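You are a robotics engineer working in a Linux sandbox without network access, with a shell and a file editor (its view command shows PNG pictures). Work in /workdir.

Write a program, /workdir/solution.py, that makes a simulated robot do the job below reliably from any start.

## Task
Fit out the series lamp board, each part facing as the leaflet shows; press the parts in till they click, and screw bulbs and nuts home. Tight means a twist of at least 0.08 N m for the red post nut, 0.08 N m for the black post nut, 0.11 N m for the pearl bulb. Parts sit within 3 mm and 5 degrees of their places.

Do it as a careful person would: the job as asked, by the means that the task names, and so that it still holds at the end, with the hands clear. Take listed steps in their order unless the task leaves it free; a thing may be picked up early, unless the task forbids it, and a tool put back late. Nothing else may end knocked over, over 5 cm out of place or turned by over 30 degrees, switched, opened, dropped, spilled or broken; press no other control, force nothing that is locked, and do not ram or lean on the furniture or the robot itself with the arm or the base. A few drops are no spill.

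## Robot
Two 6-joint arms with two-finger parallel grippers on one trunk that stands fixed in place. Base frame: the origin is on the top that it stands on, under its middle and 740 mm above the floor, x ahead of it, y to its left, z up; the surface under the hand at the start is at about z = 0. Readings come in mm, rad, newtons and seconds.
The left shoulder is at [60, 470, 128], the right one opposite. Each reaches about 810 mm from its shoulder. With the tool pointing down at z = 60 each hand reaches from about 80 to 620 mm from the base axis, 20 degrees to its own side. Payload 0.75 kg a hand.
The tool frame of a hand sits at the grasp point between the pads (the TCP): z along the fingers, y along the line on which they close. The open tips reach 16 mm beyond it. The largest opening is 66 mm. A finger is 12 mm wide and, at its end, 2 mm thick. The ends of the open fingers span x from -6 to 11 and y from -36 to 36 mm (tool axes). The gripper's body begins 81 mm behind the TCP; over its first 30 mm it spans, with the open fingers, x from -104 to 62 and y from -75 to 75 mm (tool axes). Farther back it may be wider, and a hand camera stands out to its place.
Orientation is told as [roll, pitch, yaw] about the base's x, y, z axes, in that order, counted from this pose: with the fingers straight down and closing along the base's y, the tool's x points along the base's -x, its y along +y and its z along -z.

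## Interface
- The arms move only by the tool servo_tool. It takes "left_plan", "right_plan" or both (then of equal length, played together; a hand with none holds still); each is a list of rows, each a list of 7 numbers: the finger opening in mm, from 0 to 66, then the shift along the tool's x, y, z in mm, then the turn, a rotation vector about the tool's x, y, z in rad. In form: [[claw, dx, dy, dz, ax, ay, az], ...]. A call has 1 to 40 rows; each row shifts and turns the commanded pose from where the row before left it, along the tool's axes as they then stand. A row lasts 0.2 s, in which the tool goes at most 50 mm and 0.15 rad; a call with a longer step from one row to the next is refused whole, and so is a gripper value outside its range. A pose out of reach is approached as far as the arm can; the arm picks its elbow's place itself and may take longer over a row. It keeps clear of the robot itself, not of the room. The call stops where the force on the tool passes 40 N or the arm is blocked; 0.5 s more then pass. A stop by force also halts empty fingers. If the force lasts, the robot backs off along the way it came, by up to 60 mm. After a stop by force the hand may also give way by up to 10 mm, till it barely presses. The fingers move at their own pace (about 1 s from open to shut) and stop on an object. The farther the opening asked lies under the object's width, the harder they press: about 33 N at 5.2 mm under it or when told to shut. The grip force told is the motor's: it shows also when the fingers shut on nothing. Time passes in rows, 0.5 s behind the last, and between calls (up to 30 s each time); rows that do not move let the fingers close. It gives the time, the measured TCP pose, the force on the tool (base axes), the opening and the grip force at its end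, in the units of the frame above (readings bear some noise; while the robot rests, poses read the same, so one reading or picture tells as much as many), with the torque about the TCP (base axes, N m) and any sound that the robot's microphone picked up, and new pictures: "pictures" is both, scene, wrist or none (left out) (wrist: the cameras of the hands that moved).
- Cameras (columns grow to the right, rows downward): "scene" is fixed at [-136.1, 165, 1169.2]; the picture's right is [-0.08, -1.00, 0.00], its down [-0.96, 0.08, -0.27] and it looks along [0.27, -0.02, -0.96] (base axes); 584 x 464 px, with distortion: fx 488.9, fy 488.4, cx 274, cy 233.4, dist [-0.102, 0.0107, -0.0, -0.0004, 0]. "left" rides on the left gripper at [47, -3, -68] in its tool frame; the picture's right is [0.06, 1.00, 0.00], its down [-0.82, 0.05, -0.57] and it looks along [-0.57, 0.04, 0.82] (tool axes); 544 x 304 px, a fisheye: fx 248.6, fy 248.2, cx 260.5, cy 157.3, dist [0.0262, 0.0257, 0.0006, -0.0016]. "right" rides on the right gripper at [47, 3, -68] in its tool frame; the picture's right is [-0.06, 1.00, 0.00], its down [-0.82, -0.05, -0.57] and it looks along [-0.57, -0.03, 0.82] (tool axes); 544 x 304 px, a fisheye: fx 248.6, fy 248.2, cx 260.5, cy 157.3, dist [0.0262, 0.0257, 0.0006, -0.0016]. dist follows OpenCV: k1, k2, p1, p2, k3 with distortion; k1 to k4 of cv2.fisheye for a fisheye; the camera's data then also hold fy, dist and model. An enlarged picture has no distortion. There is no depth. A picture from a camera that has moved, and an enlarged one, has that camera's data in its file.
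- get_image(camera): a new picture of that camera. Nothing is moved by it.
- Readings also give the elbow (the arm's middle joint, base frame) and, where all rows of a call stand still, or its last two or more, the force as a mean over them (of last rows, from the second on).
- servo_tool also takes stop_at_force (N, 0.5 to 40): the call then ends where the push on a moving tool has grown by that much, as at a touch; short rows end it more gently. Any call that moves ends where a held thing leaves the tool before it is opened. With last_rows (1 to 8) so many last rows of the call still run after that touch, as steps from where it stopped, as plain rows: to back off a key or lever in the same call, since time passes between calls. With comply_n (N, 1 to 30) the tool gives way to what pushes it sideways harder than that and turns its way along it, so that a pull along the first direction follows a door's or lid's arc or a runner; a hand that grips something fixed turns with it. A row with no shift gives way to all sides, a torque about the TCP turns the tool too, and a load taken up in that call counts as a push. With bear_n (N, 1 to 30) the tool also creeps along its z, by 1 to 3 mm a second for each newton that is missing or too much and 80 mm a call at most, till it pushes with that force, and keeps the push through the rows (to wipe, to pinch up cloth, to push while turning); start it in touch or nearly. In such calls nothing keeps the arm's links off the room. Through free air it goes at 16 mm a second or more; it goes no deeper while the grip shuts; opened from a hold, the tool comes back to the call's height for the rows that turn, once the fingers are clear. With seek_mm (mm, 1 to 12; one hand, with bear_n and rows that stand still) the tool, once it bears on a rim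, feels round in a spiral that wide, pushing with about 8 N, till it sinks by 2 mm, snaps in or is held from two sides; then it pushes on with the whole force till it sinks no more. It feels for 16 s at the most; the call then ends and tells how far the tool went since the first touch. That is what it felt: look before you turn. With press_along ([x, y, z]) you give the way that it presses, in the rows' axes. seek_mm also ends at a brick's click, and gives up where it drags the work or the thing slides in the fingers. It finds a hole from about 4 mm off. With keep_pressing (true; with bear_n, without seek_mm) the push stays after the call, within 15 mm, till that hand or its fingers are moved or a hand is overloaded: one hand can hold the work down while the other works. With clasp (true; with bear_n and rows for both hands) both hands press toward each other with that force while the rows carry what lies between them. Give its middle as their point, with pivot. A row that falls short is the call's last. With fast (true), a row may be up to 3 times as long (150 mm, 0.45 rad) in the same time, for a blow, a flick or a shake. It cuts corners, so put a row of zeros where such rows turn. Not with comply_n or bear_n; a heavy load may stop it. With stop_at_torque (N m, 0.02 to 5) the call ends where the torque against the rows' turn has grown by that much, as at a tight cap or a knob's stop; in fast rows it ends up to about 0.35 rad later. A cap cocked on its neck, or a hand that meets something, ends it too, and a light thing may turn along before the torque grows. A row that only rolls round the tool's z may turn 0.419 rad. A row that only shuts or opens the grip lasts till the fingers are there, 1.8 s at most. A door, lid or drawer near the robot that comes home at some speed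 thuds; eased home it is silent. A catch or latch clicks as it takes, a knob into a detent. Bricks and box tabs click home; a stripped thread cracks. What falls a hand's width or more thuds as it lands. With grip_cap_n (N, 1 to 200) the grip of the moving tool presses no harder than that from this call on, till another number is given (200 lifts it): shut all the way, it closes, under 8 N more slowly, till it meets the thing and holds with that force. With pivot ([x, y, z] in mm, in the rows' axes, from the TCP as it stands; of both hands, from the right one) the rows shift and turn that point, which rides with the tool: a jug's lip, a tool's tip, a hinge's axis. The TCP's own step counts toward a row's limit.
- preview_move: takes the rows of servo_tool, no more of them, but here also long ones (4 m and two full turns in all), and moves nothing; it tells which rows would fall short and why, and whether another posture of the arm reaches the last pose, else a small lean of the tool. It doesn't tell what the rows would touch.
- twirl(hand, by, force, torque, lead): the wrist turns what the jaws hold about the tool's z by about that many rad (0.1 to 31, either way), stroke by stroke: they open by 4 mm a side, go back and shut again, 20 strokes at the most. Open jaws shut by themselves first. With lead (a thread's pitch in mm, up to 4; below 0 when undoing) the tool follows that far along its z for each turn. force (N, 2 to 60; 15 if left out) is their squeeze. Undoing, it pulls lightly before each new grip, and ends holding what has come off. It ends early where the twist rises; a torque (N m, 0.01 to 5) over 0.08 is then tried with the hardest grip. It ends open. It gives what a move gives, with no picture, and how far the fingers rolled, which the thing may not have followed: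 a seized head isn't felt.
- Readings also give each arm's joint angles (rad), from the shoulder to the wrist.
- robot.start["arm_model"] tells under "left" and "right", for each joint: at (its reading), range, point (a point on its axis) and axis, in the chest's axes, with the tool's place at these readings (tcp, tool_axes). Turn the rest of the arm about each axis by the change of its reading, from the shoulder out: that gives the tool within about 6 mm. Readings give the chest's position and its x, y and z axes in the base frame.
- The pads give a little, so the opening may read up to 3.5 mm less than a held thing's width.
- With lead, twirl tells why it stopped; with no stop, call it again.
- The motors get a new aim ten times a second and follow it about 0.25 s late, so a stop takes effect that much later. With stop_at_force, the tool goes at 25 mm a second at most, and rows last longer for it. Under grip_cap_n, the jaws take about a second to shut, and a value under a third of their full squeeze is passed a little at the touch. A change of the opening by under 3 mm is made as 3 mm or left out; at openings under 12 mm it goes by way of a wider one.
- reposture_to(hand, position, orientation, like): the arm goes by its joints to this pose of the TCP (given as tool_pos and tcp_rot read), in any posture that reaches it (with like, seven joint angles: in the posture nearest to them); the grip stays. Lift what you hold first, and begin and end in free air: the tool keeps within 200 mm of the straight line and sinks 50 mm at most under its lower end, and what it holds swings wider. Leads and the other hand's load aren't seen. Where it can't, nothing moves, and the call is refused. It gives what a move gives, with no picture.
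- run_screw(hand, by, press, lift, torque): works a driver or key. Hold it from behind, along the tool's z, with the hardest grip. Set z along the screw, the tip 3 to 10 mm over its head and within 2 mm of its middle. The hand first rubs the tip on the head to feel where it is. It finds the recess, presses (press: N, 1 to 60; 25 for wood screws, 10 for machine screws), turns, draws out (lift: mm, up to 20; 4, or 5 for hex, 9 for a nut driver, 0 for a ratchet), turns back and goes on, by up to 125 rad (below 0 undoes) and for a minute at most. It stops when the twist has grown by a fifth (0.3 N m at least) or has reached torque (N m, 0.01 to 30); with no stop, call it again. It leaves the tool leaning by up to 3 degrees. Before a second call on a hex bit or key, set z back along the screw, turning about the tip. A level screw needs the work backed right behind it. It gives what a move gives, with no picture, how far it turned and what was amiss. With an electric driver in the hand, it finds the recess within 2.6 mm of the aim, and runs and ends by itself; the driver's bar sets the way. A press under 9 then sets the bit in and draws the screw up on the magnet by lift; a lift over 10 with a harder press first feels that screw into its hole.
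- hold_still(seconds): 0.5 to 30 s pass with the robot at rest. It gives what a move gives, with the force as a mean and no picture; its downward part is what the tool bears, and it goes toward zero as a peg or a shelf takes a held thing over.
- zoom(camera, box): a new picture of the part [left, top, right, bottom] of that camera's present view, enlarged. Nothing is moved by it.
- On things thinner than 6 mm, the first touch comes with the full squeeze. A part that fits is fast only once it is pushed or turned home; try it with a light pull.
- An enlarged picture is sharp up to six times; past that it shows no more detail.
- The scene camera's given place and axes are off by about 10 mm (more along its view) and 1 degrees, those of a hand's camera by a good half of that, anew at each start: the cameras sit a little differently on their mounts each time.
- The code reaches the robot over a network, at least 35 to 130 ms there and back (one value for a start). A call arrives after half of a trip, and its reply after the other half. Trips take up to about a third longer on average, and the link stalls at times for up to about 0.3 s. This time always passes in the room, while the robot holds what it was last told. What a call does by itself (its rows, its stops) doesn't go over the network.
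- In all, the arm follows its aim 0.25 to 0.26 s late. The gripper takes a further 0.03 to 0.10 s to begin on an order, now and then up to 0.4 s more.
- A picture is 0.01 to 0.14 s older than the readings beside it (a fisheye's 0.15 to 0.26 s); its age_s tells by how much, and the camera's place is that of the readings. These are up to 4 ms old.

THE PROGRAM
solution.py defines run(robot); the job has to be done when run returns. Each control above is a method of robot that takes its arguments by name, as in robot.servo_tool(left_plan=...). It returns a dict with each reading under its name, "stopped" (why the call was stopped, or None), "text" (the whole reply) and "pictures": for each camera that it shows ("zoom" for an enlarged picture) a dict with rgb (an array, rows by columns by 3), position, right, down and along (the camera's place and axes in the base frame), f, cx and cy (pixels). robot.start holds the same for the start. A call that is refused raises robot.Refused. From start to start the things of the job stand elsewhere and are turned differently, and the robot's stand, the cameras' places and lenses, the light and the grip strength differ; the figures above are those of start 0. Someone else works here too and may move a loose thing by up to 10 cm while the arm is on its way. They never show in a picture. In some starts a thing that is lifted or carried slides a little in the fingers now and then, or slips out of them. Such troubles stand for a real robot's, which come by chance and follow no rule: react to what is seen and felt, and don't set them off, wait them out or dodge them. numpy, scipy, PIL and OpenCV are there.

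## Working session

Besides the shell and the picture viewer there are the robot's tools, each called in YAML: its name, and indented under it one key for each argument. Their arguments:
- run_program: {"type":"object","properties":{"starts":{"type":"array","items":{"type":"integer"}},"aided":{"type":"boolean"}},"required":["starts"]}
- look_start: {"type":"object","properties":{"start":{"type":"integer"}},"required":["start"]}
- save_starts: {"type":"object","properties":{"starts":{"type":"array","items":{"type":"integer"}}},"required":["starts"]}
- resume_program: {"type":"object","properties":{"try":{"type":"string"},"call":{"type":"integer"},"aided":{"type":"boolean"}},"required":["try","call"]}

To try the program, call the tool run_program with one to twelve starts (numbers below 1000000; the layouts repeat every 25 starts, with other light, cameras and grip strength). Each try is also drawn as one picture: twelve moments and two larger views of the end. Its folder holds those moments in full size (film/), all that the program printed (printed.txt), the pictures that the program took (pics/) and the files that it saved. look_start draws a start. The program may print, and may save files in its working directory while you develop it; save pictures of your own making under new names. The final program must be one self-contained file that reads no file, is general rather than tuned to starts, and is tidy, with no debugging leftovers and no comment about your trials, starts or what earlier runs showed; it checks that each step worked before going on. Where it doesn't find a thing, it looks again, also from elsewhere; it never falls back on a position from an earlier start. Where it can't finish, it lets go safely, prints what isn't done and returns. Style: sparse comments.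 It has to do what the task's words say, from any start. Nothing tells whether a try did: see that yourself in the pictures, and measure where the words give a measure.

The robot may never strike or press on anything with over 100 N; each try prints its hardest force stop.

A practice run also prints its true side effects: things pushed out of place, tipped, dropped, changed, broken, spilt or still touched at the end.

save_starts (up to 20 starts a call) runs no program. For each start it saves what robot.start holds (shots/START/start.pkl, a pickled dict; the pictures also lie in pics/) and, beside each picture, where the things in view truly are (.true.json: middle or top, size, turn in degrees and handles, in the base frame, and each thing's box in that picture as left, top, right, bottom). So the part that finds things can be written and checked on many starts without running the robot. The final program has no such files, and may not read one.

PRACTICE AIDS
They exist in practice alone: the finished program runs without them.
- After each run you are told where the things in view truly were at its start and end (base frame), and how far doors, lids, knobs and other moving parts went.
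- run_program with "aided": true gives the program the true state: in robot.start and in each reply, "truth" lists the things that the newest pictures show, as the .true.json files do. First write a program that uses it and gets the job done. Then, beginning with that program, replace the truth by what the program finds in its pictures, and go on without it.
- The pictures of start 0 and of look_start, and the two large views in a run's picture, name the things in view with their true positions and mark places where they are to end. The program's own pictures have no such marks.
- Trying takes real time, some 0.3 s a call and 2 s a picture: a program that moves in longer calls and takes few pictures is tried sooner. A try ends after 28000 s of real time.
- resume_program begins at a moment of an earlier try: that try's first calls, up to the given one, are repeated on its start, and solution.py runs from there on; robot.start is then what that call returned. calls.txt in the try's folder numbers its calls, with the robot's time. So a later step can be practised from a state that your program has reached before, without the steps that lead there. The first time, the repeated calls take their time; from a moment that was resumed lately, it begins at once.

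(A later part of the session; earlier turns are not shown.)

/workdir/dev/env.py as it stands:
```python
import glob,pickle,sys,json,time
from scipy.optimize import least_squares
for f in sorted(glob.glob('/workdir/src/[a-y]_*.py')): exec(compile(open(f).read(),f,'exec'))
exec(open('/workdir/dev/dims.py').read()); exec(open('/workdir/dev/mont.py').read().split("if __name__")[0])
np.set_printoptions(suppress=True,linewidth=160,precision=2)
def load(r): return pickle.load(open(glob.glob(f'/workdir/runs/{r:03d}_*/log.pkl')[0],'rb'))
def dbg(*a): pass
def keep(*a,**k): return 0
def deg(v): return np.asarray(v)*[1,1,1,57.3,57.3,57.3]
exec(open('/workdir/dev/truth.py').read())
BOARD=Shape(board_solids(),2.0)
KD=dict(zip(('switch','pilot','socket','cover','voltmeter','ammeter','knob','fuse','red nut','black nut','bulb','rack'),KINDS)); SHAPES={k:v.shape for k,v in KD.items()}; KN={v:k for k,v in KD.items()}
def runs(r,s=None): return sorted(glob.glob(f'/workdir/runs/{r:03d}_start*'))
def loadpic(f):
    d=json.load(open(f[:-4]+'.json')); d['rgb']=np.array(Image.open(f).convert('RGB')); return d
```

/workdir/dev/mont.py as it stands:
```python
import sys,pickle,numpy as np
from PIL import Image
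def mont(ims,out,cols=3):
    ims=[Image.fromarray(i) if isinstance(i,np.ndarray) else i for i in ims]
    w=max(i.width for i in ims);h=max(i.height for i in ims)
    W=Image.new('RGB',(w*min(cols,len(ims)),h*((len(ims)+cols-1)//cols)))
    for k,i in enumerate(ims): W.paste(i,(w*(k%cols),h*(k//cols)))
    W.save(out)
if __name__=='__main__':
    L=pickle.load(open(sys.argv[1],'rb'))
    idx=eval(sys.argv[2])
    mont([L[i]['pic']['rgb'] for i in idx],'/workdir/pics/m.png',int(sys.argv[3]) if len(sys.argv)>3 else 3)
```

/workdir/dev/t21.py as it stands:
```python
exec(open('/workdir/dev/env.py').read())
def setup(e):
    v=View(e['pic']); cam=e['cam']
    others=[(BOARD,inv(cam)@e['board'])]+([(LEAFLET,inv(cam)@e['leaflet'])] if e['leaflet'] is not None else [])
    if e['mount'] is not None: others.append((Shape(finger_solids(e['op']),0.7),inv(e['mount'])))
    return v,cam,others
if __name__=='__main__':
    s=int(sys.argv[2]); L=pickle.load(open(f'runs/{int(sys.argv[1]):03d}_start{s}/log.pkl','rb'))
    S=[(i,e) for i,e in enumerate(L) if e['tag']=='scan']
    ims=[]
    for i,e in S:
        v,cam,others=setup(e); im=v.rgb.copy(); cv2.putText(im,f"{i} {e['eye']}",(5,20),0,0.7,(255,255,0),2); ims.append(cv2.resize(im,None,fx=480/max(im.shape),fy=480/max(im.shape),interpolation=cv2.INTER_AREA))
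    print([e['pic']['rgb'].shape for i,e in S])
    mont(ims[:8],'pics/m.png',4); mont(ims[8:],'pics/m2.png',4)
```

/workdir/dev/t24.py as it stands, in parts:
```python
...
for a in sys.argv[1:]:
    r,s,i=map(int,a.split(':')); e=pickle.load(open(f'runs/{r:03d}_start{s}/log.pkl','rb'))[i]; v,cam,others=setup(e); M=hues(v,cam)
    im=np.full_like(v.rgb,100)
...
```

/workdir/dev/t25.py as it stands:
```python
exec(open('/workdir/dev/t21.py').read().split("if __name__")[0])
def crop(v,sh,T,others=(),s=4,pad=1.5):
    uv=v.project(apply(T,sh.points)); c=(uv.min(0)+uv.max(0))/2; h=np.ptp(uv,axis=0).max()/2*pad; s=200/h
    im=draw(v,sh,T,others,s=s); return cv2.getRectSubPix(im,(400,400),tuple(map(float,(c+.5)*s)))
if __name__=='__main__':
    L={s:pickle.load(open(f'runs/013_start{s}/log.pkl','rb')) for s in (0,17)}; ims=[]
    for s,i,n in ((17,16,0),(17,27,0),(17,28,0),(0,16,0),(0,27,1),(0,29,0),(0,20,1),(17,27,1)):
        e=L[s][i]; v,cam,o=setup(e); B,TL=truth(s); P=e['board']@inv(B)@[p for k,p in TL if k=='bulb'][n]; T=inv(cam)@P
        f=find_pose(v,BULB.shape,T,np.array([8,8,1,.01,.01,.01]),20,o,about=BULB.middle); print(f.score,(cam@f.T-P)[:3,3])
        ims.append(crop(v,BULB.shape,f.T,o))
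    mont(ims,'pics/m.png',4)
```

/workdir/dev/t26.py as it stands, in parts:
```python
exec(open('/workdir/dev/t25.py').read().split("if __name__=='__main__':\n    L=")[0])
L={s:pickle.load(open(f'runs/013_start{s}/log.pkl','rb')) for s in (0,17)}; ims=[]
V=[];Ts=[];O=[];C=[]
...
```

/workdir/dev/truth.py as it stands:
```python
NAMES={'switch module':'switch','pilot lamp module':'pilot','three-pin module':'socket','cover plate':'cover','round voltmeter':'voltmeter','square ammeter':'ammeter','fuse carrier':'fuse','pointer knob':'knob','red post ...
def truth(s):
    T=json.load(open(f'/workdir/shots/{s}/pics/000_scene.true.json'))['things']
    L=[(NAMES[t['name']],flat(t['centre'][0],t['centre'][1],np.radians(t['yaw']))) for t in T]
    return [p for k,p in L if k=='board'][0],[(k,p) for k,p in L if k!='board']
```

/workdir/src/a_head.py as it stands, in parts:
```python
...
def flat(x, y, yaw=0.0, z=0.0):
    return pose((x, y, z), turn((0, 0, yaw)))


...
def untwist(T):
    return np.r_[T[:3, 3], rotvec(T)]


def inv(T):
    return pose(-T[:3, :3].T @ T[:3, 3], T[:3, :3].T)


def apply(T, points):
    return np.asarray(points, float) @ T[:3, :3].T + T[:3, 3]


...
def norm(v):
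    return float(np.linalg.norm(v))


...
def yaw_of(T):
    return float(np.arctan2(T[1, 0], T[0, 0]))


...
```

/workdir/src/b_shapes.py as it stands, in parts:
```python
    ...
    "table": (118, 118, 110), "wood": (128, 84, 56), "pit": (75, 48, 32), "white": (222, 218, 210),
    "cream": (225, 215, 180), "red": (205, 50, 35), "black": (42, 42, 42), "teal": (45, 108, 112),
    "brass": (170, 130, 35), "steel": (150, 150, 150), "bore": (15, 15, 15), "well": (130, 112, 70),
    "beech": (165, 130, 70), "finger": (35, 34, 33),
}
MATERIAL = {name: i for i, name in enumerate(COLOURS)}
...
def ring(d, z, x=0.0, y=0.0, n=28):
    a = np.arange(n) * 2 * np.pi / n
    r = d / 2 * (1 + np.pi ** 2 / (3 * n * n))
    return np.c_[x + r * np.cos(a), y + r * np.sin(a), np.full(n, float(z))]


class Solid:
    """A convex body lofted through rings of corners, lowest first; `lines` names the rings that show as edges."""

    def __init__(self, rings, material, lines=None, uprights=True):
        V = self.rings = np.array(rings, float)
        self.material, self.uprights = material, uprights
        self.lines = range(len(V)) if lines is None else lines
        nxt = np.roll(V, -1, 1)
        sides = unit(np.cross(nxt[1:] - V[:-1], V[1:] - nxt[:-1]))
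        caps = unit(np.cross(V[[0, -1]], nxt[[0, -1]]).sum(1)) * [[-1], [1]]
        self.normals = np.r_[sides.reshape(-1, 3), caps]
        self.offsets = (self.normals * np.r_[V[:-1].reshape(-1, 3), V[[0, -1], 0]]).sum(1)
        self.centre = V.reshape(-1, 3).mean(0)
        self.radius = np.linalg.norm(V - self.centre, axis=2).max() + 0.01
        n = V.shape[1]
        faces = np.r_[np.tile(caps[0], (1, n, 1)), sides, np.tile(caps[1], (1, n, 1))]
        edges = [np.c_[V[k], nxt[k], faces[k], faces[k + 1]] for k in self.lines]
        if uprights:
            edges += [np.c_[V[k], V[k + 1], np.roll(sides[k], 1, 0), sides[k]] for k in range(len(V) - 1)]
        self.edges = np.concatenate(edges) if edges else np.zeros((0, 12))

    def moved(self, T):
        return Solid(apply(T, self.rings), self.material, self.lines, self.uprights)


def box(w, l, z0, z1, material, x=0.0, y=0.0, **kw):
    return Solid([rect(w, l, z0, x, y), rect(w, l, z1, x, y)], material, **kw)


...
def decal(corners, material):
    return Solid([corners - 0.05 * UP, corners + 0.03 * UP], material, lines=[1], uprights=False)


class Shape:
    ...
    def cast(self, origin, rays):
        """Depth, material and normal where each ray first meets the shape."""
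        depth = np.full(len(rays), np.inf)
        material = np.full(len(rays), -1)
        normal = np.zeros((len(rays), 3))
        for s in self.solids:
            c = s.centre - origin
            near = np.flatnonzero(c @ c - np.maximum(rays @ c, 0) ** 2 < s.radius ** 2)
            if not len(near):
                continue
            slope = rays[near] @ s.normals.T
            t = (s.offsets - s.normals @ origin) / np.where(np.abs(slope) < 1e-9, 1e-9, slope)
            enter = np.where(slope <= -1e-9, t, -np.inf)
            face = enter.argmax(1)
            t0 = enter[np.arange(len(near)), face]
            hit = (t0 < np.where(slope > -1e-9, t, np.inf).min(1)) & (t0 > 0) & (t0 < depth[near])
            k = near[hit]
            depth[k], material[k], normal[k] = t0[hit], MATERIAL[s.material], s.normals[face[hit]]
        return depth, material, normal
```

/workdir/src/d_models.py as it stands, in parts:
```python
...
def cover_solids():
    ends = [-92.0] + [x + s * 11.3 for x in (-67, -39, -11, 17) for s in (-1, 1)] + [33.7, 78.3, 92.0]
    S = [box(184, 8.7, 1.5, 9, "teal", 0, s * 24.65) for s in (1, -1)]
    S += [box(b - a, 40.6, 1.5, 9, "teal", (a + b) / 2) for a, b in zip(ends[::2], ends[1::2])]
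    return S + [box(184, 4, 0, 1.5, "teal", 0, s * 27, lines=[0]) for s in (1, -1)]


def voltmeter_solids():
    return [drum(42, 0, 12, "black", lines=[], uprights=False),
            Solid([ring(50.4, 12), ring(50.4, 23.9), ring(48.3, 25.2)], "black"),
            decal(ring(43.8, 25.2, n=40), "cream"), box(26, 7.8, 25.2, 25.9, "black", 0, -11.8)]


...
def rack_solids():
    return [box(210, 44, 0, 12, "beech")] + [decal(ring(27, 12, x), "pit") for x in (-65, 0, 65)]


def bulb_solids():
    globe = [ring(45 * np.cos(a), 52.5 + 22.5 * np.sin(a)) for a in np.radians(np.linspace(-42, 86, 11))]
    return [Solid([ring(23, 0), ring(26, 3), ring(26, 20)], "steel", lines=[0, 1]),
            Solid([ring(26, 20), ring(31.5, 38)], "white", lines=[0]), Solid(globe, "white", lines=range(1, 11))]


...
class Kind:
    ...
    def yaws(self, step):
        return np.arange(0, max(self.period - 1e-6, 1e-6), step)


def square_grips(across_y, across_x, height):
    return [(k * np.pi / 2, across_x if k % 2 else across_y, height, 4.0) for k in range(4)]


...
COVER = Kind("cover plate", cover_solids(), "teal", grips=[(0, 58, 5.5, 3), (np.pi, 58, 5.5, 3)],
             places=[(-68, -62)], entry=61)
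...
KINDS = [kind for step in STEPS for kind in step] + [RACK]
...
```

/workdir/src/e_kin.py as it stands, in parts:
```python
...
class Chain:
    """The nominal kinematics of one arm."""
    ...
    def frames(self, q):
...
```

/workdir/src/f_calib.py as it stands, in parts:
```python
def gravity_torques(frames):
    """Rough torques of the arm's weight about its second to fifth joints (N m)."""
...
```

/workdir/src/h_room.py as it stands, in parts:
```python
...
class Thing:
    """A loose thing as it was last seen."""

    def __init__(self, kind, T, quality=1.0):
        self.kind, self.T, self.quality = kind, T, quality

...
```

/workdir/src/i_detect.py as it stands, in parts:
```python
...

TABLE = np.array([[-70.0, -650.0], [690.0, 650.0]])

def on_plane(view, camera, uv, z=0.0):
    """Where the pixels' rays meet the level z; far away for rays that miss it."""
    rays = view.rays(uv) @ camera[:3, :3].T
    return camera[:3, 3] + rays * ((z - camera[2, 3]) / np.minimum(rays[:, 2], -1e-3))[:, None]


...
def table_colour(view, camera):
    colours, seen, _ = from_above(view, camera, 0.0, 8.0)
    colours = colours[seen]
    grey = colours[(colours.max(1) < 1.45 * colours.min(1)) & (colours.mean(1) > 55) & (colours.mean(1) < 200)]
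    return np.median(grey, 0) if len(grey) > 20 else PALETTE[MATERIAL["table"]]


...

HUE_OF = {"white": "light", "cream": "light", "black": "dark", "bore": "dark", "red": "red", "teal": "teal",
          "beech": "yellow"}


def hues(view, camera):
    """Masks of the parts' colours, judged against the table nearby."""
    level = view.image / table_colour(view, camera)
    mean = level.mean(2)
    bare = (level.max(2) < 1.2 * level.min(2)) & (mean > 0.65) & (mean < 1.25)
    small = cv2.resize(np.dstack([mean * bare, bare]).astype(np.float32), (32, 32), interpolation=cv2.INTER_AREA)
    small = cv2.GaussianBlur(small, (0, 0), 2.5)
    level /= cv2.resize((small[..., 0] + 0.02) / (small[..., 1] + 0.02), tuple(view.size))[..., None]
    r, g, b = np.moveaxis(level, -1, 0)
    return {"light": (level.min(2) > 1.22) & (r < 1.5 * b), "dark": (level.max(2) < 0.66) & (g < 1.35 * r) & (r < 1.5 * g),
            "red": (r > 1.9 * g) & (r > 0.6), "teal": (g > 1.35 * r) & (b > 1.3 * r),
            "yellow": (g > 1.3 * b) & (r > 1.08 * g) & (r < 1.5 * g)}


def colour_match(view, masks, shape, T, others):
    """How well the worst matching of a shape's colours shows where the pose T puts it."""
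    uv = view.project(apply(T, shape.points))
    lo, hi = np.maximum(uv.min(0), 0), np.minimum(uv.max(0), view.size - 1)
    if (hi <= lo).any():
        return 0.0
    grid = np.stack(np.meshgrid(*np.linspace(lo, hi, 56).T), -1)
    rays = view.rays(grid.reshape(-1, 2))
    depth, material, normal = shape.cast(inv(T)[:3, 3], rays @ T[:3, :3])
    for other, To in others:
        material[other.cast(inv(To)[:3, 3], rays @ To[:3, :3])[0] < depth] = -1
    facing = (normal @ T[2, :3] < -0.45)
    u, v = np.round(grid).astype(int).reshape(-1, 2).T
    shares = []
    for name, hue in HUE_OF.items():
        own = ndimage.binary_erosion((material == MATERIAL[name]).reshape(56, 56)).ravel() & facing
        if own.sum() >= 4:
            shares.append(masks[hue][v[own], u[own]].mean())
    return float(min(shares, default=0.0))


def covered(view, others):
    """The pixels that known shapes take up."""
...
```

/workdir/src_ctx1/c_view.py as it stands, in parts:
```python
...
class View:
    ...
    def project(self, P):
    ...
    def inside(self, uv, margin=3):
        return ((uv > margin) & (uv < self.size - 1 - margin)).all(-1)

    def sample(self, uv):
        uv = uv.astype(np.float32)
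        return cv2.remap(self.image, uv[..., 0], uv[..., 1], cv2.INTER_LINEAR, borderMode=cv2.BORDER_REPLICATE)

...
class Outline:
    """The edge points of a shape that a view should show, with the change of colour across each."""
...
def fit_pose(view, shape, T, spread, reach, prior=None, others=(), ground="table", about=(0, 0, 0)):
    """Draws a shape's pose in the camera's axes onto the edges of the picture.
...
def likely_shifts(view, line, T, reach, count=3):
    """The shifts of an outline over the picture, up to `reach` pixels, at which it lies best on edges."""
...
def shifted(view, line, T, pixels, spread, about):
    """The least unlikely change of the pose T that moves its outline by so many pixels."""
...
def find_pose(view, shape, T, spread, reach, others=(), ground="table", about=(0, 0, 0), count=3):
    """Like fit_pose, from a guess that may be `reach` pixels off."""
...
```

```bash
cd /workdir && python3 - <<'E'
import re
p='src/d_models.py'; s=open(p).read()
s=s.replace('''    return [box(210, 44, 0, 12, "beech")] + [decal(ring(27, 12, x), "pit") for x in (-65, 0, 65)]''','''    return [box(220, 50, 0, 20, "beech")] + [decal(ring(28.6, 20, x), "pit") for x in (-75, 0, 75)]''')
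s=s.replace('''    globe = [ring(45 * np.cos(a), 52.5 + 22.5 * np.sin(a)) for a in np.radians(np.linspace(-42, 86, 11))]
    return [Solid([ring(23, 0), ring(26, 3), ring(26, 20)], "steel", lines=[0, 1]),
            Solid([ring(26, 20), ring(31.5, 38)], "white", lines=[0]), Solid(globe, "white", lines=range(1, 11))]''','''    globe = [ring(44.4 * np.cos(a), 52.7 + 22.2 * np.sin(a)) for a in np.radians(np.linspace(-42, 86, 11))]
    return [Solid([ring(22, 0), ring(24.6, 2), ring(24.6, 23.6)], "steel", lines=[0, 1]),
            Solid([ring(25.8, 23.6), ring(32.5, 37.8)], "white", lines=[0]), Solid(globe, "white", lines=range(1, 11))]''')
open(p,'w').write(s)
p='src/i_detect.py'; s=open(p).read()
s=s.replace("TABLE = np.array([[-70.0, -650.0], [690.0, 650.0]])","TABLE = np.array([[-70.0, -620.0], [680.0, 650.0]])")
i=s.index('HUE_OF =')
s=s[:i]+'''HUE_OF = {"white": "light", "cream": "light", "black": "dark", "bore": "dark", "red": "red", "teal": "teal",
          "beech": "yellow"}


def levels(view, camera):
    """The picture's colours as multiples of the table's nearby."""
    level = view.image / table_colour(view, camera)
    mean = level.mean(2)
    bare = (level.max(2) < 1.2 * level.min(2)) & (mean > 0.65) & (mean < 1.25)
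    small = cv2.resize(np.dstack([mean * bare, bare]).astype(np.float32), (32, 32), interpolation=cv2.INTER_AREA)
    small = cv2.GaussianBlur(small, (0, 0), 2.5)
    return level / cv2.resize((small[..., 0] + 0.02) / (small[..., 1] + 0.02), tuple(view.size))[..., None]


def hues(level, lax=0.0):
    """Masks of the parts' colours; lax ones allow for glare and shade."""
    r, g, b = np.moveaxis(level, -1, 0)
    return {"light": (level.min(-1) > 1.22 - 0.22 * lax) & (r < 1.3 * g),
            "dark": (level.max(-1) < 0.66 + 0.34 * lax) & ((g < 1.35 * r) & (r < 1.5 * g) | (lax > 0)),
            "red": (r > (1.9 - 0.72 * lax) * g) & (r > 0.6 - 0.3 * lax),
            "teal": np.minimum(g, b) > (1.3 - 0.15 * lax) * r,
            "yellow": (g > 1.3 * b) & (r > 1.08 * g) & (r < 1.5 * g)}


def likeness(view, level, kind, T, others, cells=72):
    """How well a thing's colours show where the pose T puts them, and nowhere round about."""
    uv = view.project(apply(T, kind.shape.points))
    if view.inside(uv, 0).mean() < 0.85:
        return 0.0
    pad = 0.2 * np.ptp(uv, axis=0).min()
    grid = np.stack(np.meshgrid(*np.linspace(uv.min(0) - pad, uv.max(0) + pad, cells).T), -1).reshape(-1, 2)
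    rays = view.rays(grid)
    depth, material, normal = kind.shape.cast(inv(T)[:3, 3], rays @ T[:3, :3])
    plain = view.inside(grid, 0)
    for other, To in others:
        plain &= other.cast(inv(To)[:3, 3], rays @ To[:3, :3])[0] >= depth
    colours = level[tuple(np.clip(np.round(grid), 0, view.size - 1).astype(int).T[::-1])]
    masks, shares = hues(colours, 1.0), []
    for name, hue in HUE_OF.items():
        own = ndimage.binary_erosion((material == MATERIAL[name]).reshape(cells, -1)).ravel()
        own &= plain & (normal[:, 2] > 0.5) & (normal @ T[2, :3] < -0.3)
        if own.sum() >= 3:
            shares.append(masks[hue][own].mean())
    outside = plain & ~ndimage.binary_dilation((material >= 0).reshape(cells, -1), iterations=2).ravel()
    spill = hues(colours, -0.6 * (kind.hue == "dark"))[kind.hue][outside].sum() / max((material >= 0).sum(), 1)
    return float(min(min(shares, default=0.0) / 0.8, 1.0) * np.exp(-3 * spill))


def covered(view, others):
    """The pixels that known shapes take up."""
    mask = np.zeros(view.rgb.shape[:2], np.uint8)
    for shape, T in others:
        for solid in shape.solids:
            P = apply(T, solid.rings.reshape(-1, 3))
            if P[:, 2].min() > 5:
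                cv2.fillConvexPoly(mask, cv2.convexHull(np.clip(view.project(P), -1e4, 1e4).astype(np.int32)), 1)
    return mask > 0


def patches(view, camera, level, others):
    """The patches of colour on the table that may be things: their area, hue, middle pixel and direction."""
    free = ~covered(view, others)
    for hue, mask in hues(level).items():
        mask = cv2.morphologyEx((mask & free).astype(np.uint8), cv2.MORPH_OPEN, np.ones((2, 2)))
        for contour in cv2.findContours(mask, cv2.RETR_EXTERNAL, cv2.CHAIN_APPROX_NONE)[0]:
            hull = cv2.convexHull(contour)
            middle, size, angle = cv2.minAreaRect(on_plane(view, camera, hull, 15.0)[:, :2].astype(np.float32))
            if len(contour) > 20 and (TABLE[0] < middle).all() and (middle < TABLE[1]).all() and min(size) > 9:
                yaw = np.radians(angle) + (np.pi / 2 if size[1] > size[0] else 0)
                yield cv2.contourArea(hull), hue, view.project(apply(inv(camera), np.r_[middle, 15.0])), yaw


def identify(view, camera, level, others, guesses, reach=12.0):
    """The thing that best explains the picture, out of guesses (kind, pose in the room) up to `reach` mm off."""

    def spread(kind):
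        return np.array([reach, reach, 5, 0.02, 0.02, 0.15 if kind.period else 0.001])

    def judge(kind, start, prior, pixels):
        fit = fit_pose(view, kind.shape, start, spread(kind), pixels, prior, others, about=kind.middle)
        like = likeness(view, level, kind, fit.T, others) if fit.score > 0.3 else 0.0
        return Thing(kind, camera @ fit.T, fit.score * (0.2 + 0.8 * like), fit)

    ranked, tried, best = [], [], None
    for kind, P in guesses:
        T = inv(camera) @ P
        line = Outline(view, kind.shape, T, (), limit=70)
        if len(line) >= 20:
            shifts, grain = likely_shifts(view, line, T, max(reach * view.f[0] / norm(T[:3, 3]), 4), 1)
            ranked += [(score, kind, T, line, pixels, grain) for score, pixels in shifts]
    ranked.sort(key=lambda entry: -entry[0])
    for score, kind, T, line, pixels, grain in ranked:
        tried.append(kind)
        if tried.count(kind) <= 3 and score > 0.7 * ranked[0][0]:
            thing = judge(kind, shifted(view, line, T, pixels, spread(kind), kind.middle), T, 3.0 * grain + 2)
            for yaw in thing.kind.lookalike_turns() if tried.count(kind) == 1 and thing.fit.score > 0.4 else ():
                turned = inv(camera) @ thing.T @ flat(0, 0, yaw)
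                thing = max(thing, judge(kind, turned, turned, 4.0), key=lambda thing: thing.quality)
            if best is None or thing.quality > best.quality:
                best = thing
    return best


def find_things(view, camera, others, known=(), kinds=KINDS):
    """The things standing on the table in a picture, but for those already known there."""
    level, found = levels(view, camera), []
    for area, hue, pixel, yaw in sorted(patches(view, camera, level, others), key=lambda patch: -patch[0]):
        u, v = np.clip(pixel, 0, view.size - 1).astype(int)
        if covered(view, [(thing.kind.shape, inv(camera) @ thing.T) for thing in [*known, *found]])[v, u]:
            continue
        guesses = []
        for kind in kinds:
            x, y, _ = on_plane(view, camera, pixel, 0.7 * kind.size[2])[0]
            uv = view.project(apply(inv(camera) @ flat(x, y, yaw), kind.shape.points[::3]))
            if kind.hue == hue and 0.3 < area / cv2.contourArea(cv2.convexHull(uv.astype(np.float32))) < 2.2:
                guesses += [(kind, flat(x, y, yaw + a)) for a in kind.yaws(np.pi if kind.size[0] > 100 else np.pi / 12)]
        thing = identify(view, camera, level, others, guesses)
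        if thing and thing.quality > 0.4:
            x, y, _ = on_plane(view, camera, view.project(apply(inv(camera), thing.middle)), thing.kind.middle[2])[0]
            found.append(Thing(thing.kind, flat(x, y, yaw_of(thing.T)), thing.quality))
    return found


'''
open(p,'w').write(s)
p='src/h_room.py'; s=open(p).read()
s=s.replace('''quality=1.0):
        self.kind, self.T, self.quality = kind, T, quality''','''quality=1.0, fit=None):
        self.kind, self.T, self.quality, self.fit = kind, T, quality, fit''')
open(p,'w').write(s)
p='src/d_models.py'; s=open(p).read()
s=s.replace('''        return np.arange(0, max(self.period - 1e-6, 1e-6), step)
''','''        return np.arange(0, max(self.period - 1e-6, 1e-6), step)

    def lookalike_turns(self):
        """The turns after which only its marks tell a difference."""
        return [] if self.round else self.yaws(np.pi / 2 if abs(self.size[0] - self.size[1]) < 5 else np.pi)[1:]
''')
open(p,'w').write(s)
E
sed -i 's/            for yaw in thing.kind.lookalike_turns() if tried.count(kind) == 1 and thing.fit.score > 0.4 else ():/            first = thing.T\n            for yaw in kind.lookalike_turns() if tried.count(kind) == 1 and thing.fit.score > 0.4 else ():/; s/turned = inv(camera) @ thing.T @ flat(0, 0, yaw)/turned = inv(camera) @ first @ flat(0, 0, yaw)/' src/i_detect.py
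python3 dev/t23.py 13 0 > /tmp/a & python3 dev/t23.py 13 17 > /tmp/b; wait; cat /tmp/a /tmp/b
```

```text
0 11 s 2.3s ammeter 0.86, bulb 0.81, knob 0.88, black nut 0.87
0 12 s 2.2s ammeter 0.86, ??bulb 0.84 [ 245. -147.    0.], knob 0.88, black nut 0.85
0 13 s 3.4s switch 0.78, switch 0.83, pilot 0.77, switch 0.82, fuse 0.88, fuse 0.83
0 14 s 3.6s switch 0.77, fuse 0.89, fuse 0.83
0 15 s 1.8s ??rack 0.73 [ 397. -316.    0.], bulb 0.82, bulb 0.81, voltmeter 0.82, black nut 0.87
0 16 s 2.9s ??rack 0.73 [ 397. -316.    0.], ??bulb 0.87 [ 245. -147.    0.], bulb 0.82, bulb 0.82, voltmeter 0.82, black nut 0.86, red nut 0.79
0 17 s 1.8s pilot 0.78, switch 0.82
0 18 s 1.5s cover 0.67, socket 0.83, switch 0.82
0 19 l 2.7s switch 0.82, fuse 0.80, fuse 0.87, switch 0.82
0 20 l 2.3s switch 0.81, ??bulb 0.74 [ 247. -150.    0.], knob 0.92, red nut 0.80
0 21 l 2.5s socket 0.84, switch 0.79, pilot 0.84
0 22 l 0.1s 
0 23 l 0.8s cover 0.43
0 24 l 0.8s socket 0.83
0 25 r 1.7s ammeter 0.75, ??bulb 0.78 [ 247. -141.    0.], knob 0.76
0 26 r 2.1s ??bulb 0.89 [ 247. -144.    0.], knob 0.75, switch 0.74, pilot 0.75, switch 0.76
0 27 r 3.1s ??rack 0.74 [ 399. -314.    0.], bulb 0.83, voltmeter 0.79, knob 0.74, black nut 0.57, red nut 0.79
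0 28 r 1.6s voltmeter 0.82, red nut 0.70
0 29 r 1.4s bulb 0.81
0 30 r 0.3s black nut 0.69
17 11 s 2.6s ??rack 0.57 [ 409. -235.    0.], ammeter 0.80, bulb 0.81, voltmeter 0.78, knob 0.85, red nut 0.84, MISS bulb
17 12 s 2.1s ammeter 0.81, voltmeter 0.82, knob 0.86, black nut 0.90, red nut 0.82
17 13 s 2.3s switch 0.84, pilot 0.77, black nut 0.88, red nut 0.81, MISS switch, MISS socket
17 14 s 4.4s cover 0.73, switch 0.86, pilot 0.76, switch 0.81, fuse 0.69, MISS switch, MISS socket
17 15 s 1.4s FALSE fuse 0.46 [ 332. -178.    0.], knob 0.87, MISS bulb
17 16 s 3.4s ??rack 0.57 [ 409. -236.    0.], bulb 0.81, ??bulb 0.81 [ 539. -174.    0.], voltmeter 0.83, knob 0.87
17 17 s 1.9s switch 0.84, fuse 0.79, FALSE fuse 0.40 [526. 268.   0.]
17 18 s 4.1s cover 0.73, pilot 0.77, switch 0.82, fuse 0.72, fuse 0.81, FALSE fuse 0.41 [512. 273.   0.]
17 19 l 3.9s switch 0.81, switch 0.82, pilot 0.61, fuse 0.83, black nut 0.86, MISS socket
17 20 l 2.9s switch 0.81, voltmeter 0.81, knob 0.89, black nut 0.75, red nut 0.81
17 21 l 2.4s switch 0.82, fuse 0.90
17 22 l 1.2s 
17 23 l 0.6s 
17 24 l 2.2s cover 0.43, pilot 0.78, switch 0.76, fuse 0.87
17 25 r 1.0s ammeter 0.79, knob 0.74, red nut 0.81
17 26 r 1.1s socket 0.82, switch 0.83, black nut 0.87, red nut 0.78
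17 27 r 2.7s ??rack 0.76 [ 410. -235.    0.], bulb 0.92, voltmeter 0.78, bulb 0.84, ??bulb 0.81 [ 540. -172.    0.], knob 0.66
17 28 r 4.2s bulb 0.88, ??bulb 0.88 [ 538. -172.    0.], FALSE switch 0.46 [537. -48.   0.], FALSE knob 0.46 [475. -48.   0.]
17 29 r 1.3s 
17 30 r 1.1s bulb 0.74
```

```bash
cd /workdir && cat > dev/t27.py <<'E'
exec(open('/workdir/dev/t25.py').read().split("if __name__=='__main__':\n    L=")[0])
ims=[]
for a in sys.argv[1:]:
    r,s,i,k=a.split(':'); r,s,i=int(r),int(s),int(i); e=pickle.load(open(f'runs/{r:03d}_start{s}/log.pkl','rb'))[i]; v,cam,o=setup(e); B,TL=truth(s); lv=levels(v,cam)
    for kk,P in TL:
        if kk!=k: continue
        P=e['board']@inv(B)@P; T=inv(cam)@P; K=KD[k]
        if not v.inside(v.project(T[:3,3])): continue
        f=find_pose(v,K.shape,T,np.array([8,8,5,.02,.02,.05]),20,o,about=K.middle); t=identify(v,cam,lv,o,[(K,P)])
        print(a,round(f.score,2),round(likeness(v,lv,K,f.T,o),2),t and round(t.quality,2),[(round(p[0]),p[1],round(np.degrees(p[3]))) for p in patches(v,cam,lv,o) if norm(p[2]-v.project(apply(T,K.middle)))<30],np.degrees(yaw_of(P)))
        ims.append(crop(v,K.shape,f.T,o))
mont(ims,'pics/m.png',4)
E
python3 dev/t27.py 13:17:19:socket 13:0:13:socket 13:0:17:socket 13:0:23:cover 13:17:24:cover 13:17:19:pilot "13:0:27:black nut" 13:0:14:pilot
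```

```text
13:17:19:socket 0.86 0.0 0.17 [(3395, 'light', 149)] -31.1873281384643
13:0:13:socket 0.81 0.0 0.16 [(2008, 'light', 2)] -88.83453739480329
13:0:17:socket 0.82 0.0 0.2 [(2748, 'light', 91)] -88.83453739480329
13:0:23:cover 0.43 1.0 0.43 [(1139, 'dark', 142), (24489, 'teal', 77)] -103.8345373948033
13:17:24:cover 0.52 1.0 0.52 [(874, 'dark', 20), (13165, 'teal', 110)] 109.8126718615357
13:17:19:pilot 0.73 0.79 0.61 [(1200, 'light', 110), (1152, 'red', 107)] -163.18732813846432
13:0:27:black nut 0.62 0.9 0.57 [(830, 'dark', 125)] 145.16546260519672
13:0:14:pilot 0.8 0.0 0.16 [(554, 'light', 138), (236, 'red', 138)] 47.16546260519671
```

View /workdir/pics/m.png

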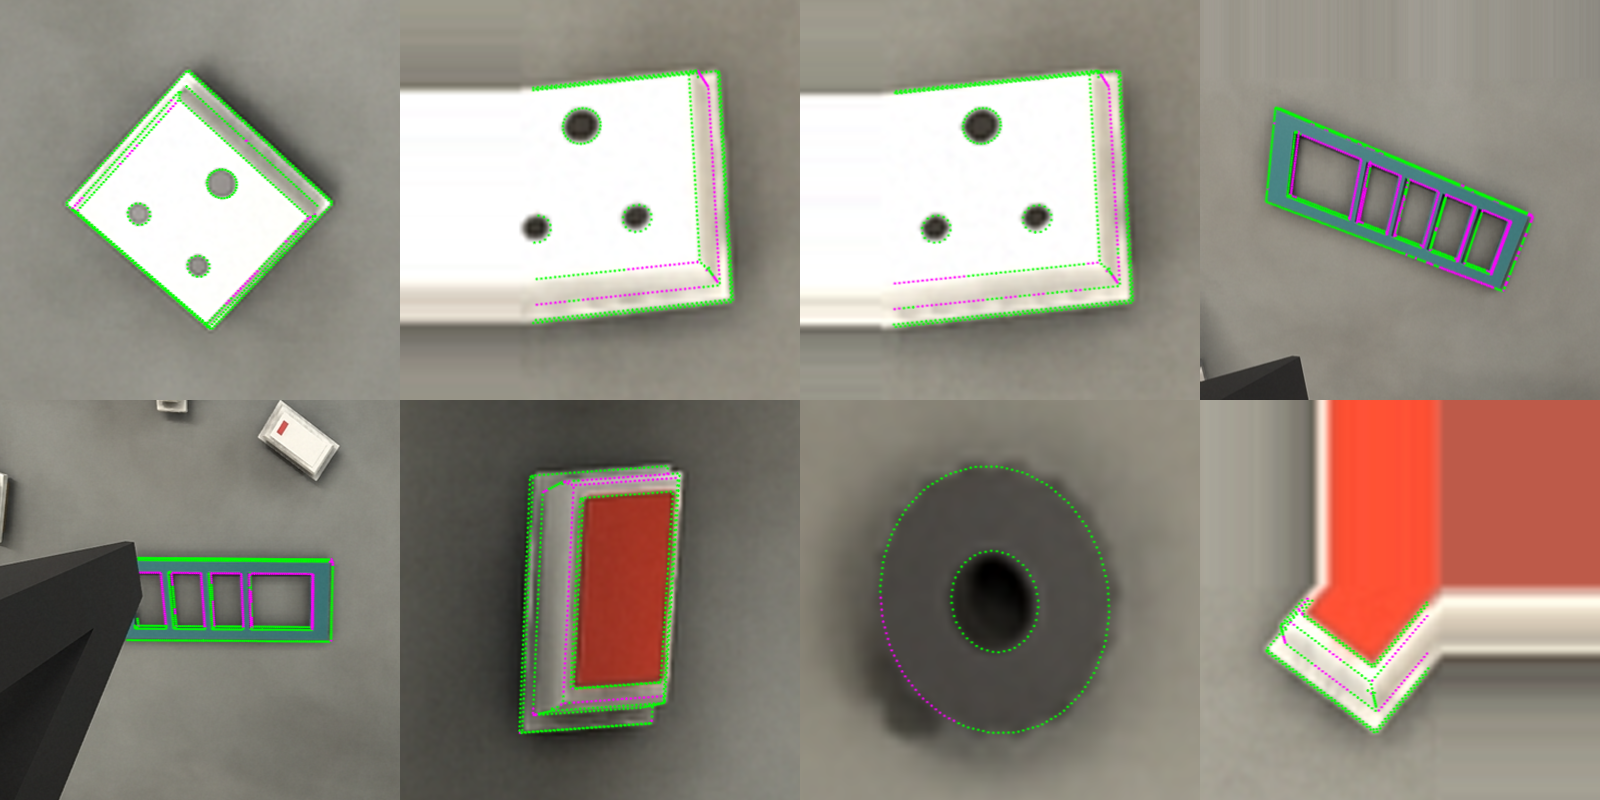

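```bash
cd /workdir && python3 - <<'E'
p='src/i_detect.py'; s=open(p).read()
s=s.replace('''    masks, shares = hues(colours, 1.0), []
''','''    masks, shares = hues(colours, 1.0), []
    masks["dark"] |= colours.max(1) < 0.75 * np.percentile(colours.max(1), 90)
''')
open(p,'w').write(s)
E
cat > dev/t28.py <<'E'
exec(open('/workdir/dev/t21.py').read().split("if __name__")[0])
ims=[]
for s,i in ((0,23),(17,24),(17,18)):
    e=pickle.load(open(f'runs/013_start{s}/log.pkl','rb'))[i]; v,cam,o=setup(e); B,TL=truth(s); P=e['board']@inv(B)@[p for k,p in TL if k=='cover'][0]; T=inv(cam)@P
    f=find_pose(v,COVER.shape,T,np.array([8,8,2,.02,.02,.05]),20,o,about=COVER.middle); print(f.score,deg(untwist(inv(T)@f.T)))
    x,y=np.meshgrid(np.arange(-100,100,1/7),np.arange(40,-40,-1/7)); im=v.sample(v.project(apply(f.T,np.stack([x,y,0*x+9],-1))))
    im=np.clip(im*1.5,0,255).astype(np.uint8)
    for k in range(-100,101,10): cv2.line(im,((k+100)*7,0),((k+100)*7,12),(255,255,0),1); cv2.putText(im,str(k),((k+100)*7-10,26),0,.4,(255,255,0))
    for e_ in COVER.shape.edges:
        if e_[2]==9 and e_[5]==9: cv2.line(im,*[(int((p[0]+100)*7),int((40-p[1])*7)) for p in (e_[:3],e_[3:6])],(255,0,0),1)
    ims.append(im)
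mont(ims,'pics/m.png',1)
E
python3 dev/t28.py
```

```text
0.42907903056330854 [-3.95 -1.44  3.25  1.32 -1.28  0.22]
0.5083936989782645 [ 4.01  3.02  4.82 -0.42 -0.7   0.72]
0.726745441056324 [ 0.75 -0.64 -0.46 -0.36 -0.01  0.55]
```

View /workdir/pics/m.png

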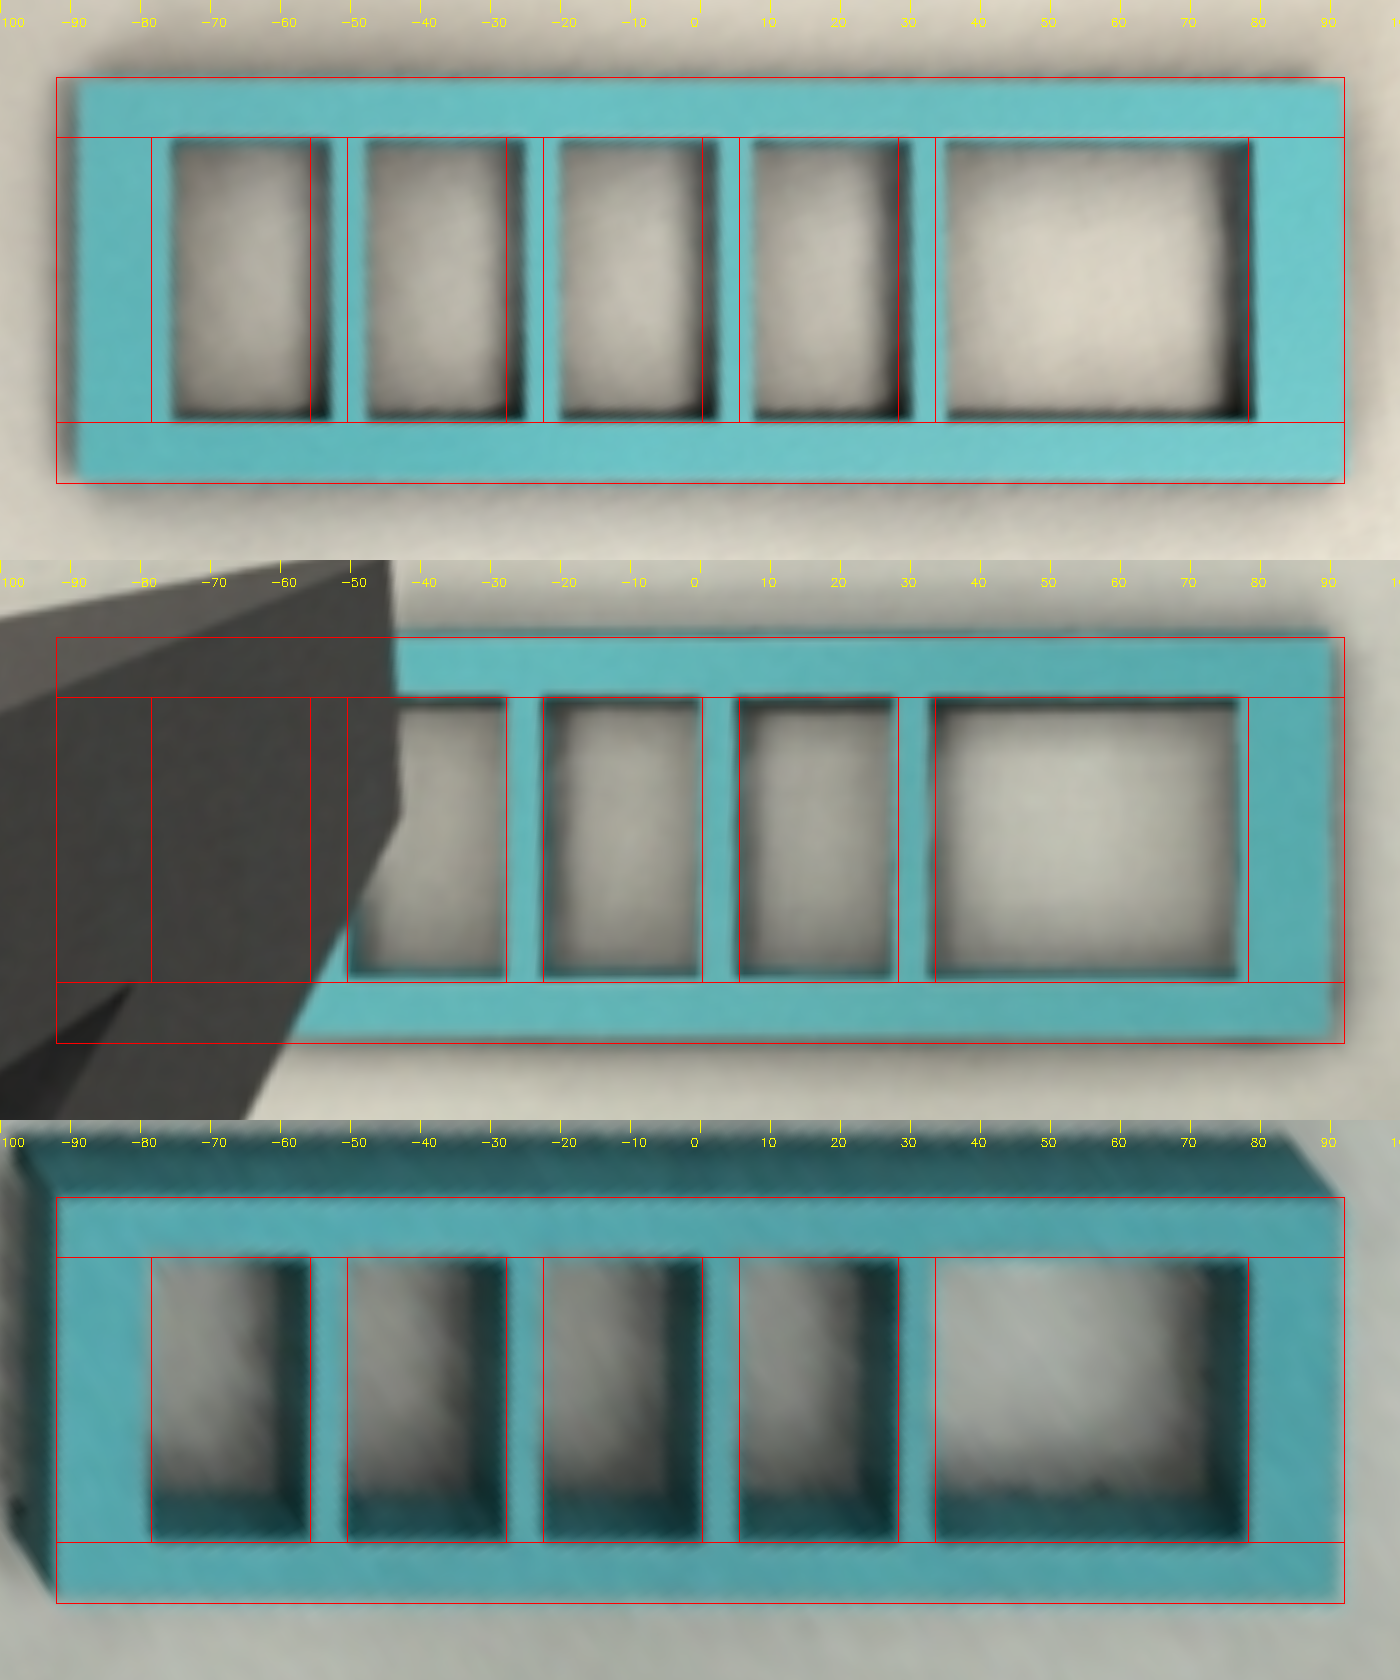

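```bash
cd /workdir && python3 - <<'E'
p='src/b_shapes.py'; s=open(p).read()
s=s.replace('"teal": (45, 108, 112)','"teal": (68, 136, 142)').replace('"finger": (35, 34, 33),','"finger": (35, 34, 33), "shade": (45, 70, 72),')
s=s.replace('''lines=None, uprights=True):
        V = self.rings = np.array(rings, float)
        self.material, self.uprights = material, uprights''','''lines=None, uprights=True, walls=None):
        V = self.rings = np.array(rings, float)
        self.material, self.uprights, self.walls = material, uprights, walls''')
s=s.replace('''        self.centre = V''','''        self.materials = np.array([MATERIAL[walls or material]] * (len(self.normals) - 1) + [MATERIAL[material]])
        self.centre = V''')
s=s.replace("self.material, self.lines, self.uprights)","self.material, self.lines, self.uprights, self.walls)")
s=s.replace("t0[hit], MATERIAL[s.material], s.normals","t0[hit], s.materials[face[hit]], s.normals")
open(p,'w').write(s)
p='src/d_models.py'; s=open(p).read()
i,j=s.index('    S = [box(184, 8.7'),s.index('def voltmeter_solids')
s=s[:i]+'''    bars = [(184, 8.7, 0, s * 24.65) for s in (1, -1)] + [(b - a, 40.6, (a + b) / 2, 0) for a, b in zip(ends[::2], ends[1::2])]
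    return [box(w, l, 0, 9, "teal", x, y, lines=[1], uprights=False, walls="shade") for w, l, x, y in bars]


'''+s[j:]
open(p,'w').write(s)
E
python3 dev/t28.py; python3 dev/t23.py 13 0 | grep -E "cover|MISS|FALSE|socket" > /tmp/a & python3 dev/t23.py 13 17 | grep -E "cover|MISS|FALSE|socket" > /tmp/b; wait; cat /tmp/a /tmp/b
```

```text
0.7852206958795745 [-1.65 -0.84 -0.74  0.36  0.01  0.37]
0.8091580625287041 [ 2.42  2.18 -0.21 -0.05 -0.08  0.48]
0.853181502296677 [-0.02  0.14  0.07  0.01  0.03  0.39]
0 18 s 2.0s cover 0.83, socket 0.83, switch 0.82
0 21 l 3.2s FALSE cover 0.40 [446. 378.   0.], socket 0.84, switch 0.79, pilot 0.84
0 23 l 1.1s cover 0.78
0 24 l 1.2s socket 0.83
17 11 s 2.5s ??rack 0.57 [ 409. -235.    0.], ammeter 0.80, bulb 0.81, voltmeter 0.78, knob 0.85, red nut 0.84, MISS bulb
17 13 s 1.6s switch 0.84, pilot 0.77, black nut 0.88, red nut 0.81, MISS switch, MISS socket
17 14 s 3.3s cover 0.85, switch 0.86, pilot 0.76, switch 0.81, fuse 0.69, MISS switch, MISS socket
17 15 s 1.1s FALSE fuse 0.46 [ 332. -178.    0.], knob 0.87, MISS bulb
17 17 s 1.6s switch 0.84, fuse 0.79, FALSE fuse 0.40 [526. 268.   0.]
17 18 s 3.4s cover 0.85, pilot 0.77, switch 0.82, fuse 0.72, fuse 0.81, FALSE fuse 0.41 [512. 273.   0.]
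17 19 l 2.8s socket 0.86, switch 0.81, switch 0.82, pilot 0.61, fuse 0.83, black nut 0.86
17 24 l 1.9s cover 0.64 ![-5.  7.  0.] -180, pilot 0.78, switch 0.76, fuse 0.87
17 26 r 1.0s socket 0.82, switch 0.83, black nut 0.87, red nut 0.78
17 28 r 3.1s bulb 0.88, ??bulb 0.88 [ 538. -172.    0.], FALSE switch 0.46 [537. -48.   0.], FALSE knob 0.46 [475. -48.   0.]
```

```bash
cd /workdir && cat > dev/t29.py <<'E'
exec(open('/workdir/dev/env.py').read())
R=[]
for f in sys.argv[1:]: R+=pickle.load(open(f,'rb'))
print(len(R))
M=np.array([r['miss'] for r in R]); print('miss rms',np.sqrt((M**2).mean(0)),'mean',M.mean(0),'max',np.abs(M).max(0))
for j in range(6):
    A=[];b=[]
    for r in R:
        if abs(r['goal'][j]-r['start'][j])<0.15 or abs(r['heading'][j])<0.99 or abs(r['goal'][j]-r['prev'][j])<0.004: continue
        g=np.r_[0,gravity_torques(Chain(r['side']).frames(r['q'])),0][j]; h=r['heading'][j]
        A.append([h,h*abs(g),-g,1]); b.append(r['aim'][j]-r['q'][j])
    A=np.array(A);b=np.array(b)*1000; x=np.linalg.lstsq(A,b,rcond=None)[0]; print(j,len(b),x,'rms',np.std(A@x-b).round(2),'g',np.abs(A[:,2]).max().round(2))
E
python3 dev/t29.py runs/013_start0/track.pkl; python3 dev/t29.py runs/013_start17/track.pkl
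```

```text
28
miss rms [0.94 0.85 2.1 ] mean [ 0.42 -0.32 -1.76] max [2.06 2.7  4.31]
28
miss rms [1.06 0.65 2.06] mean [ 0.46  0.11 -1.8 ] max [2.83 1.4  4.84]Traceback (most recent call last):
  File "/workdir/dev/t29.py", line 12, in <module>
    A=np.array(A);b=np.array(b)*1000; x=np.linalg.lstsq(A,b,rcond=None)[0]; print(j,len(b),x,'rms',np.std(A@x-b).round(2),'g',np.abs(A[:,2]).max().round(2))
                                        ~~~~~~~~~~~~~~~^^^^^^^^^^^^^^^^
    _assert_2d(a, b)
    ~~~~~~~~~~^^^^^^
    raise LinAlgError('%d-dimensional array given. Array must be '
            'two-dimensional' % a.ndim)
numpy.linalg.LinAlgError: 1-dimensional array given. Array must be two-dimensional
Traceback (most recent call last):
  File "/workdir/dev/t29.py", line 12, in <module>
    A=np.array(A);b=np.array(b)*1000; x=np.linalg.lstsq(A,b,rcond=None)[0]; print(j,len(b),x,'rms',np.std(A@x-b).round(2),'g',np.abs(A[:,2]).max().round(2))
                                        ~~~~~~~~~~~~~~~^^^^^^^^^^^^^^^^
numpy.linalg.LinAlgError: 1-dimensional array given. Array must be two-dimensional
```

```bash
cd /workdir && sed -i "s/ or abs(r\['goal'\]\[j\]-r\['prev'\]\[j\])<0.004//" dev/t29.py && python3 dev/t29.py runs/013_start0/track.pkl; python3 dev/t29.py runs/013_start17/track.pkl
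```

```text
28
miss rms [0.94 0.85 2.1 ] mean [ 0.42 -0.32 -1.76] max [2.06 2.7  4.31]
0 21 [2.   0.   0.   0.99] rms 3.42 g 0.0
1 22 [ 6.23  1.98  2.62 -5.28] rms 2.31 g 8.33
2 25 [-10.24   4.84  -4.56 -22.15] rms 3.01 g 3.84
28
miss rms [1.06 0.65 2.06] mean [ 0.46  0.11 -1.8 ] max [2.83 1.4  4.84]
0 17 [ 3.12  0.    0.   -0.65] rms 2.54 g 0.0
1 22 [ 7.31  1.86  2.85 -4.5 ] rms 2.63 g 8.42
2 26 [-3.3   3.24  7.72 20.99] rms 4.06 g 3.84Traceback (most recent call last):
  File "/workdir/dev/t29.py", line 12, in <module>
    A=np.array(A);b=np.array(b)*1000; x=np.linalg.lstsq(A,b,rcond=None)[0]; print(j,len(b),x,'rms',np.std(A@x-b).round(2),'g',np.abs(A[:,2]).max().round(2))
                                        ~~~~~~~~~~~~~~~^^^^^^^^^^^^^^^^
    _assert_2d(a, b)
    ~~~~~~~~~~^^^^^^
    raise LinAlgError('%d-dimensional array given. Array must be '
            'two-dimensional' % a.ndim)
numpy.linalg.LinAlgError: 1-dimensional array given. Array must be two-dimensional
Traceback (most recent call last):
  File "/workdir/dev/t29.py", line 12, in <module>
    A=np.array(A);b=np.array(b)*1000; x=np.linalg.lstsq(A,b,rcond=None)[0]; print(j,len(b),x,'rms',np.std(A@x-b).round(2),'g',np.abs(A[:,2]).max().round(2))
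                                        ~~~~~~~~~~~~~~~^^^^^^^^^^^^^^^^
numpy.linalg.LinAlgError: 1-dimensional array given. Array must be two-dimensional
```

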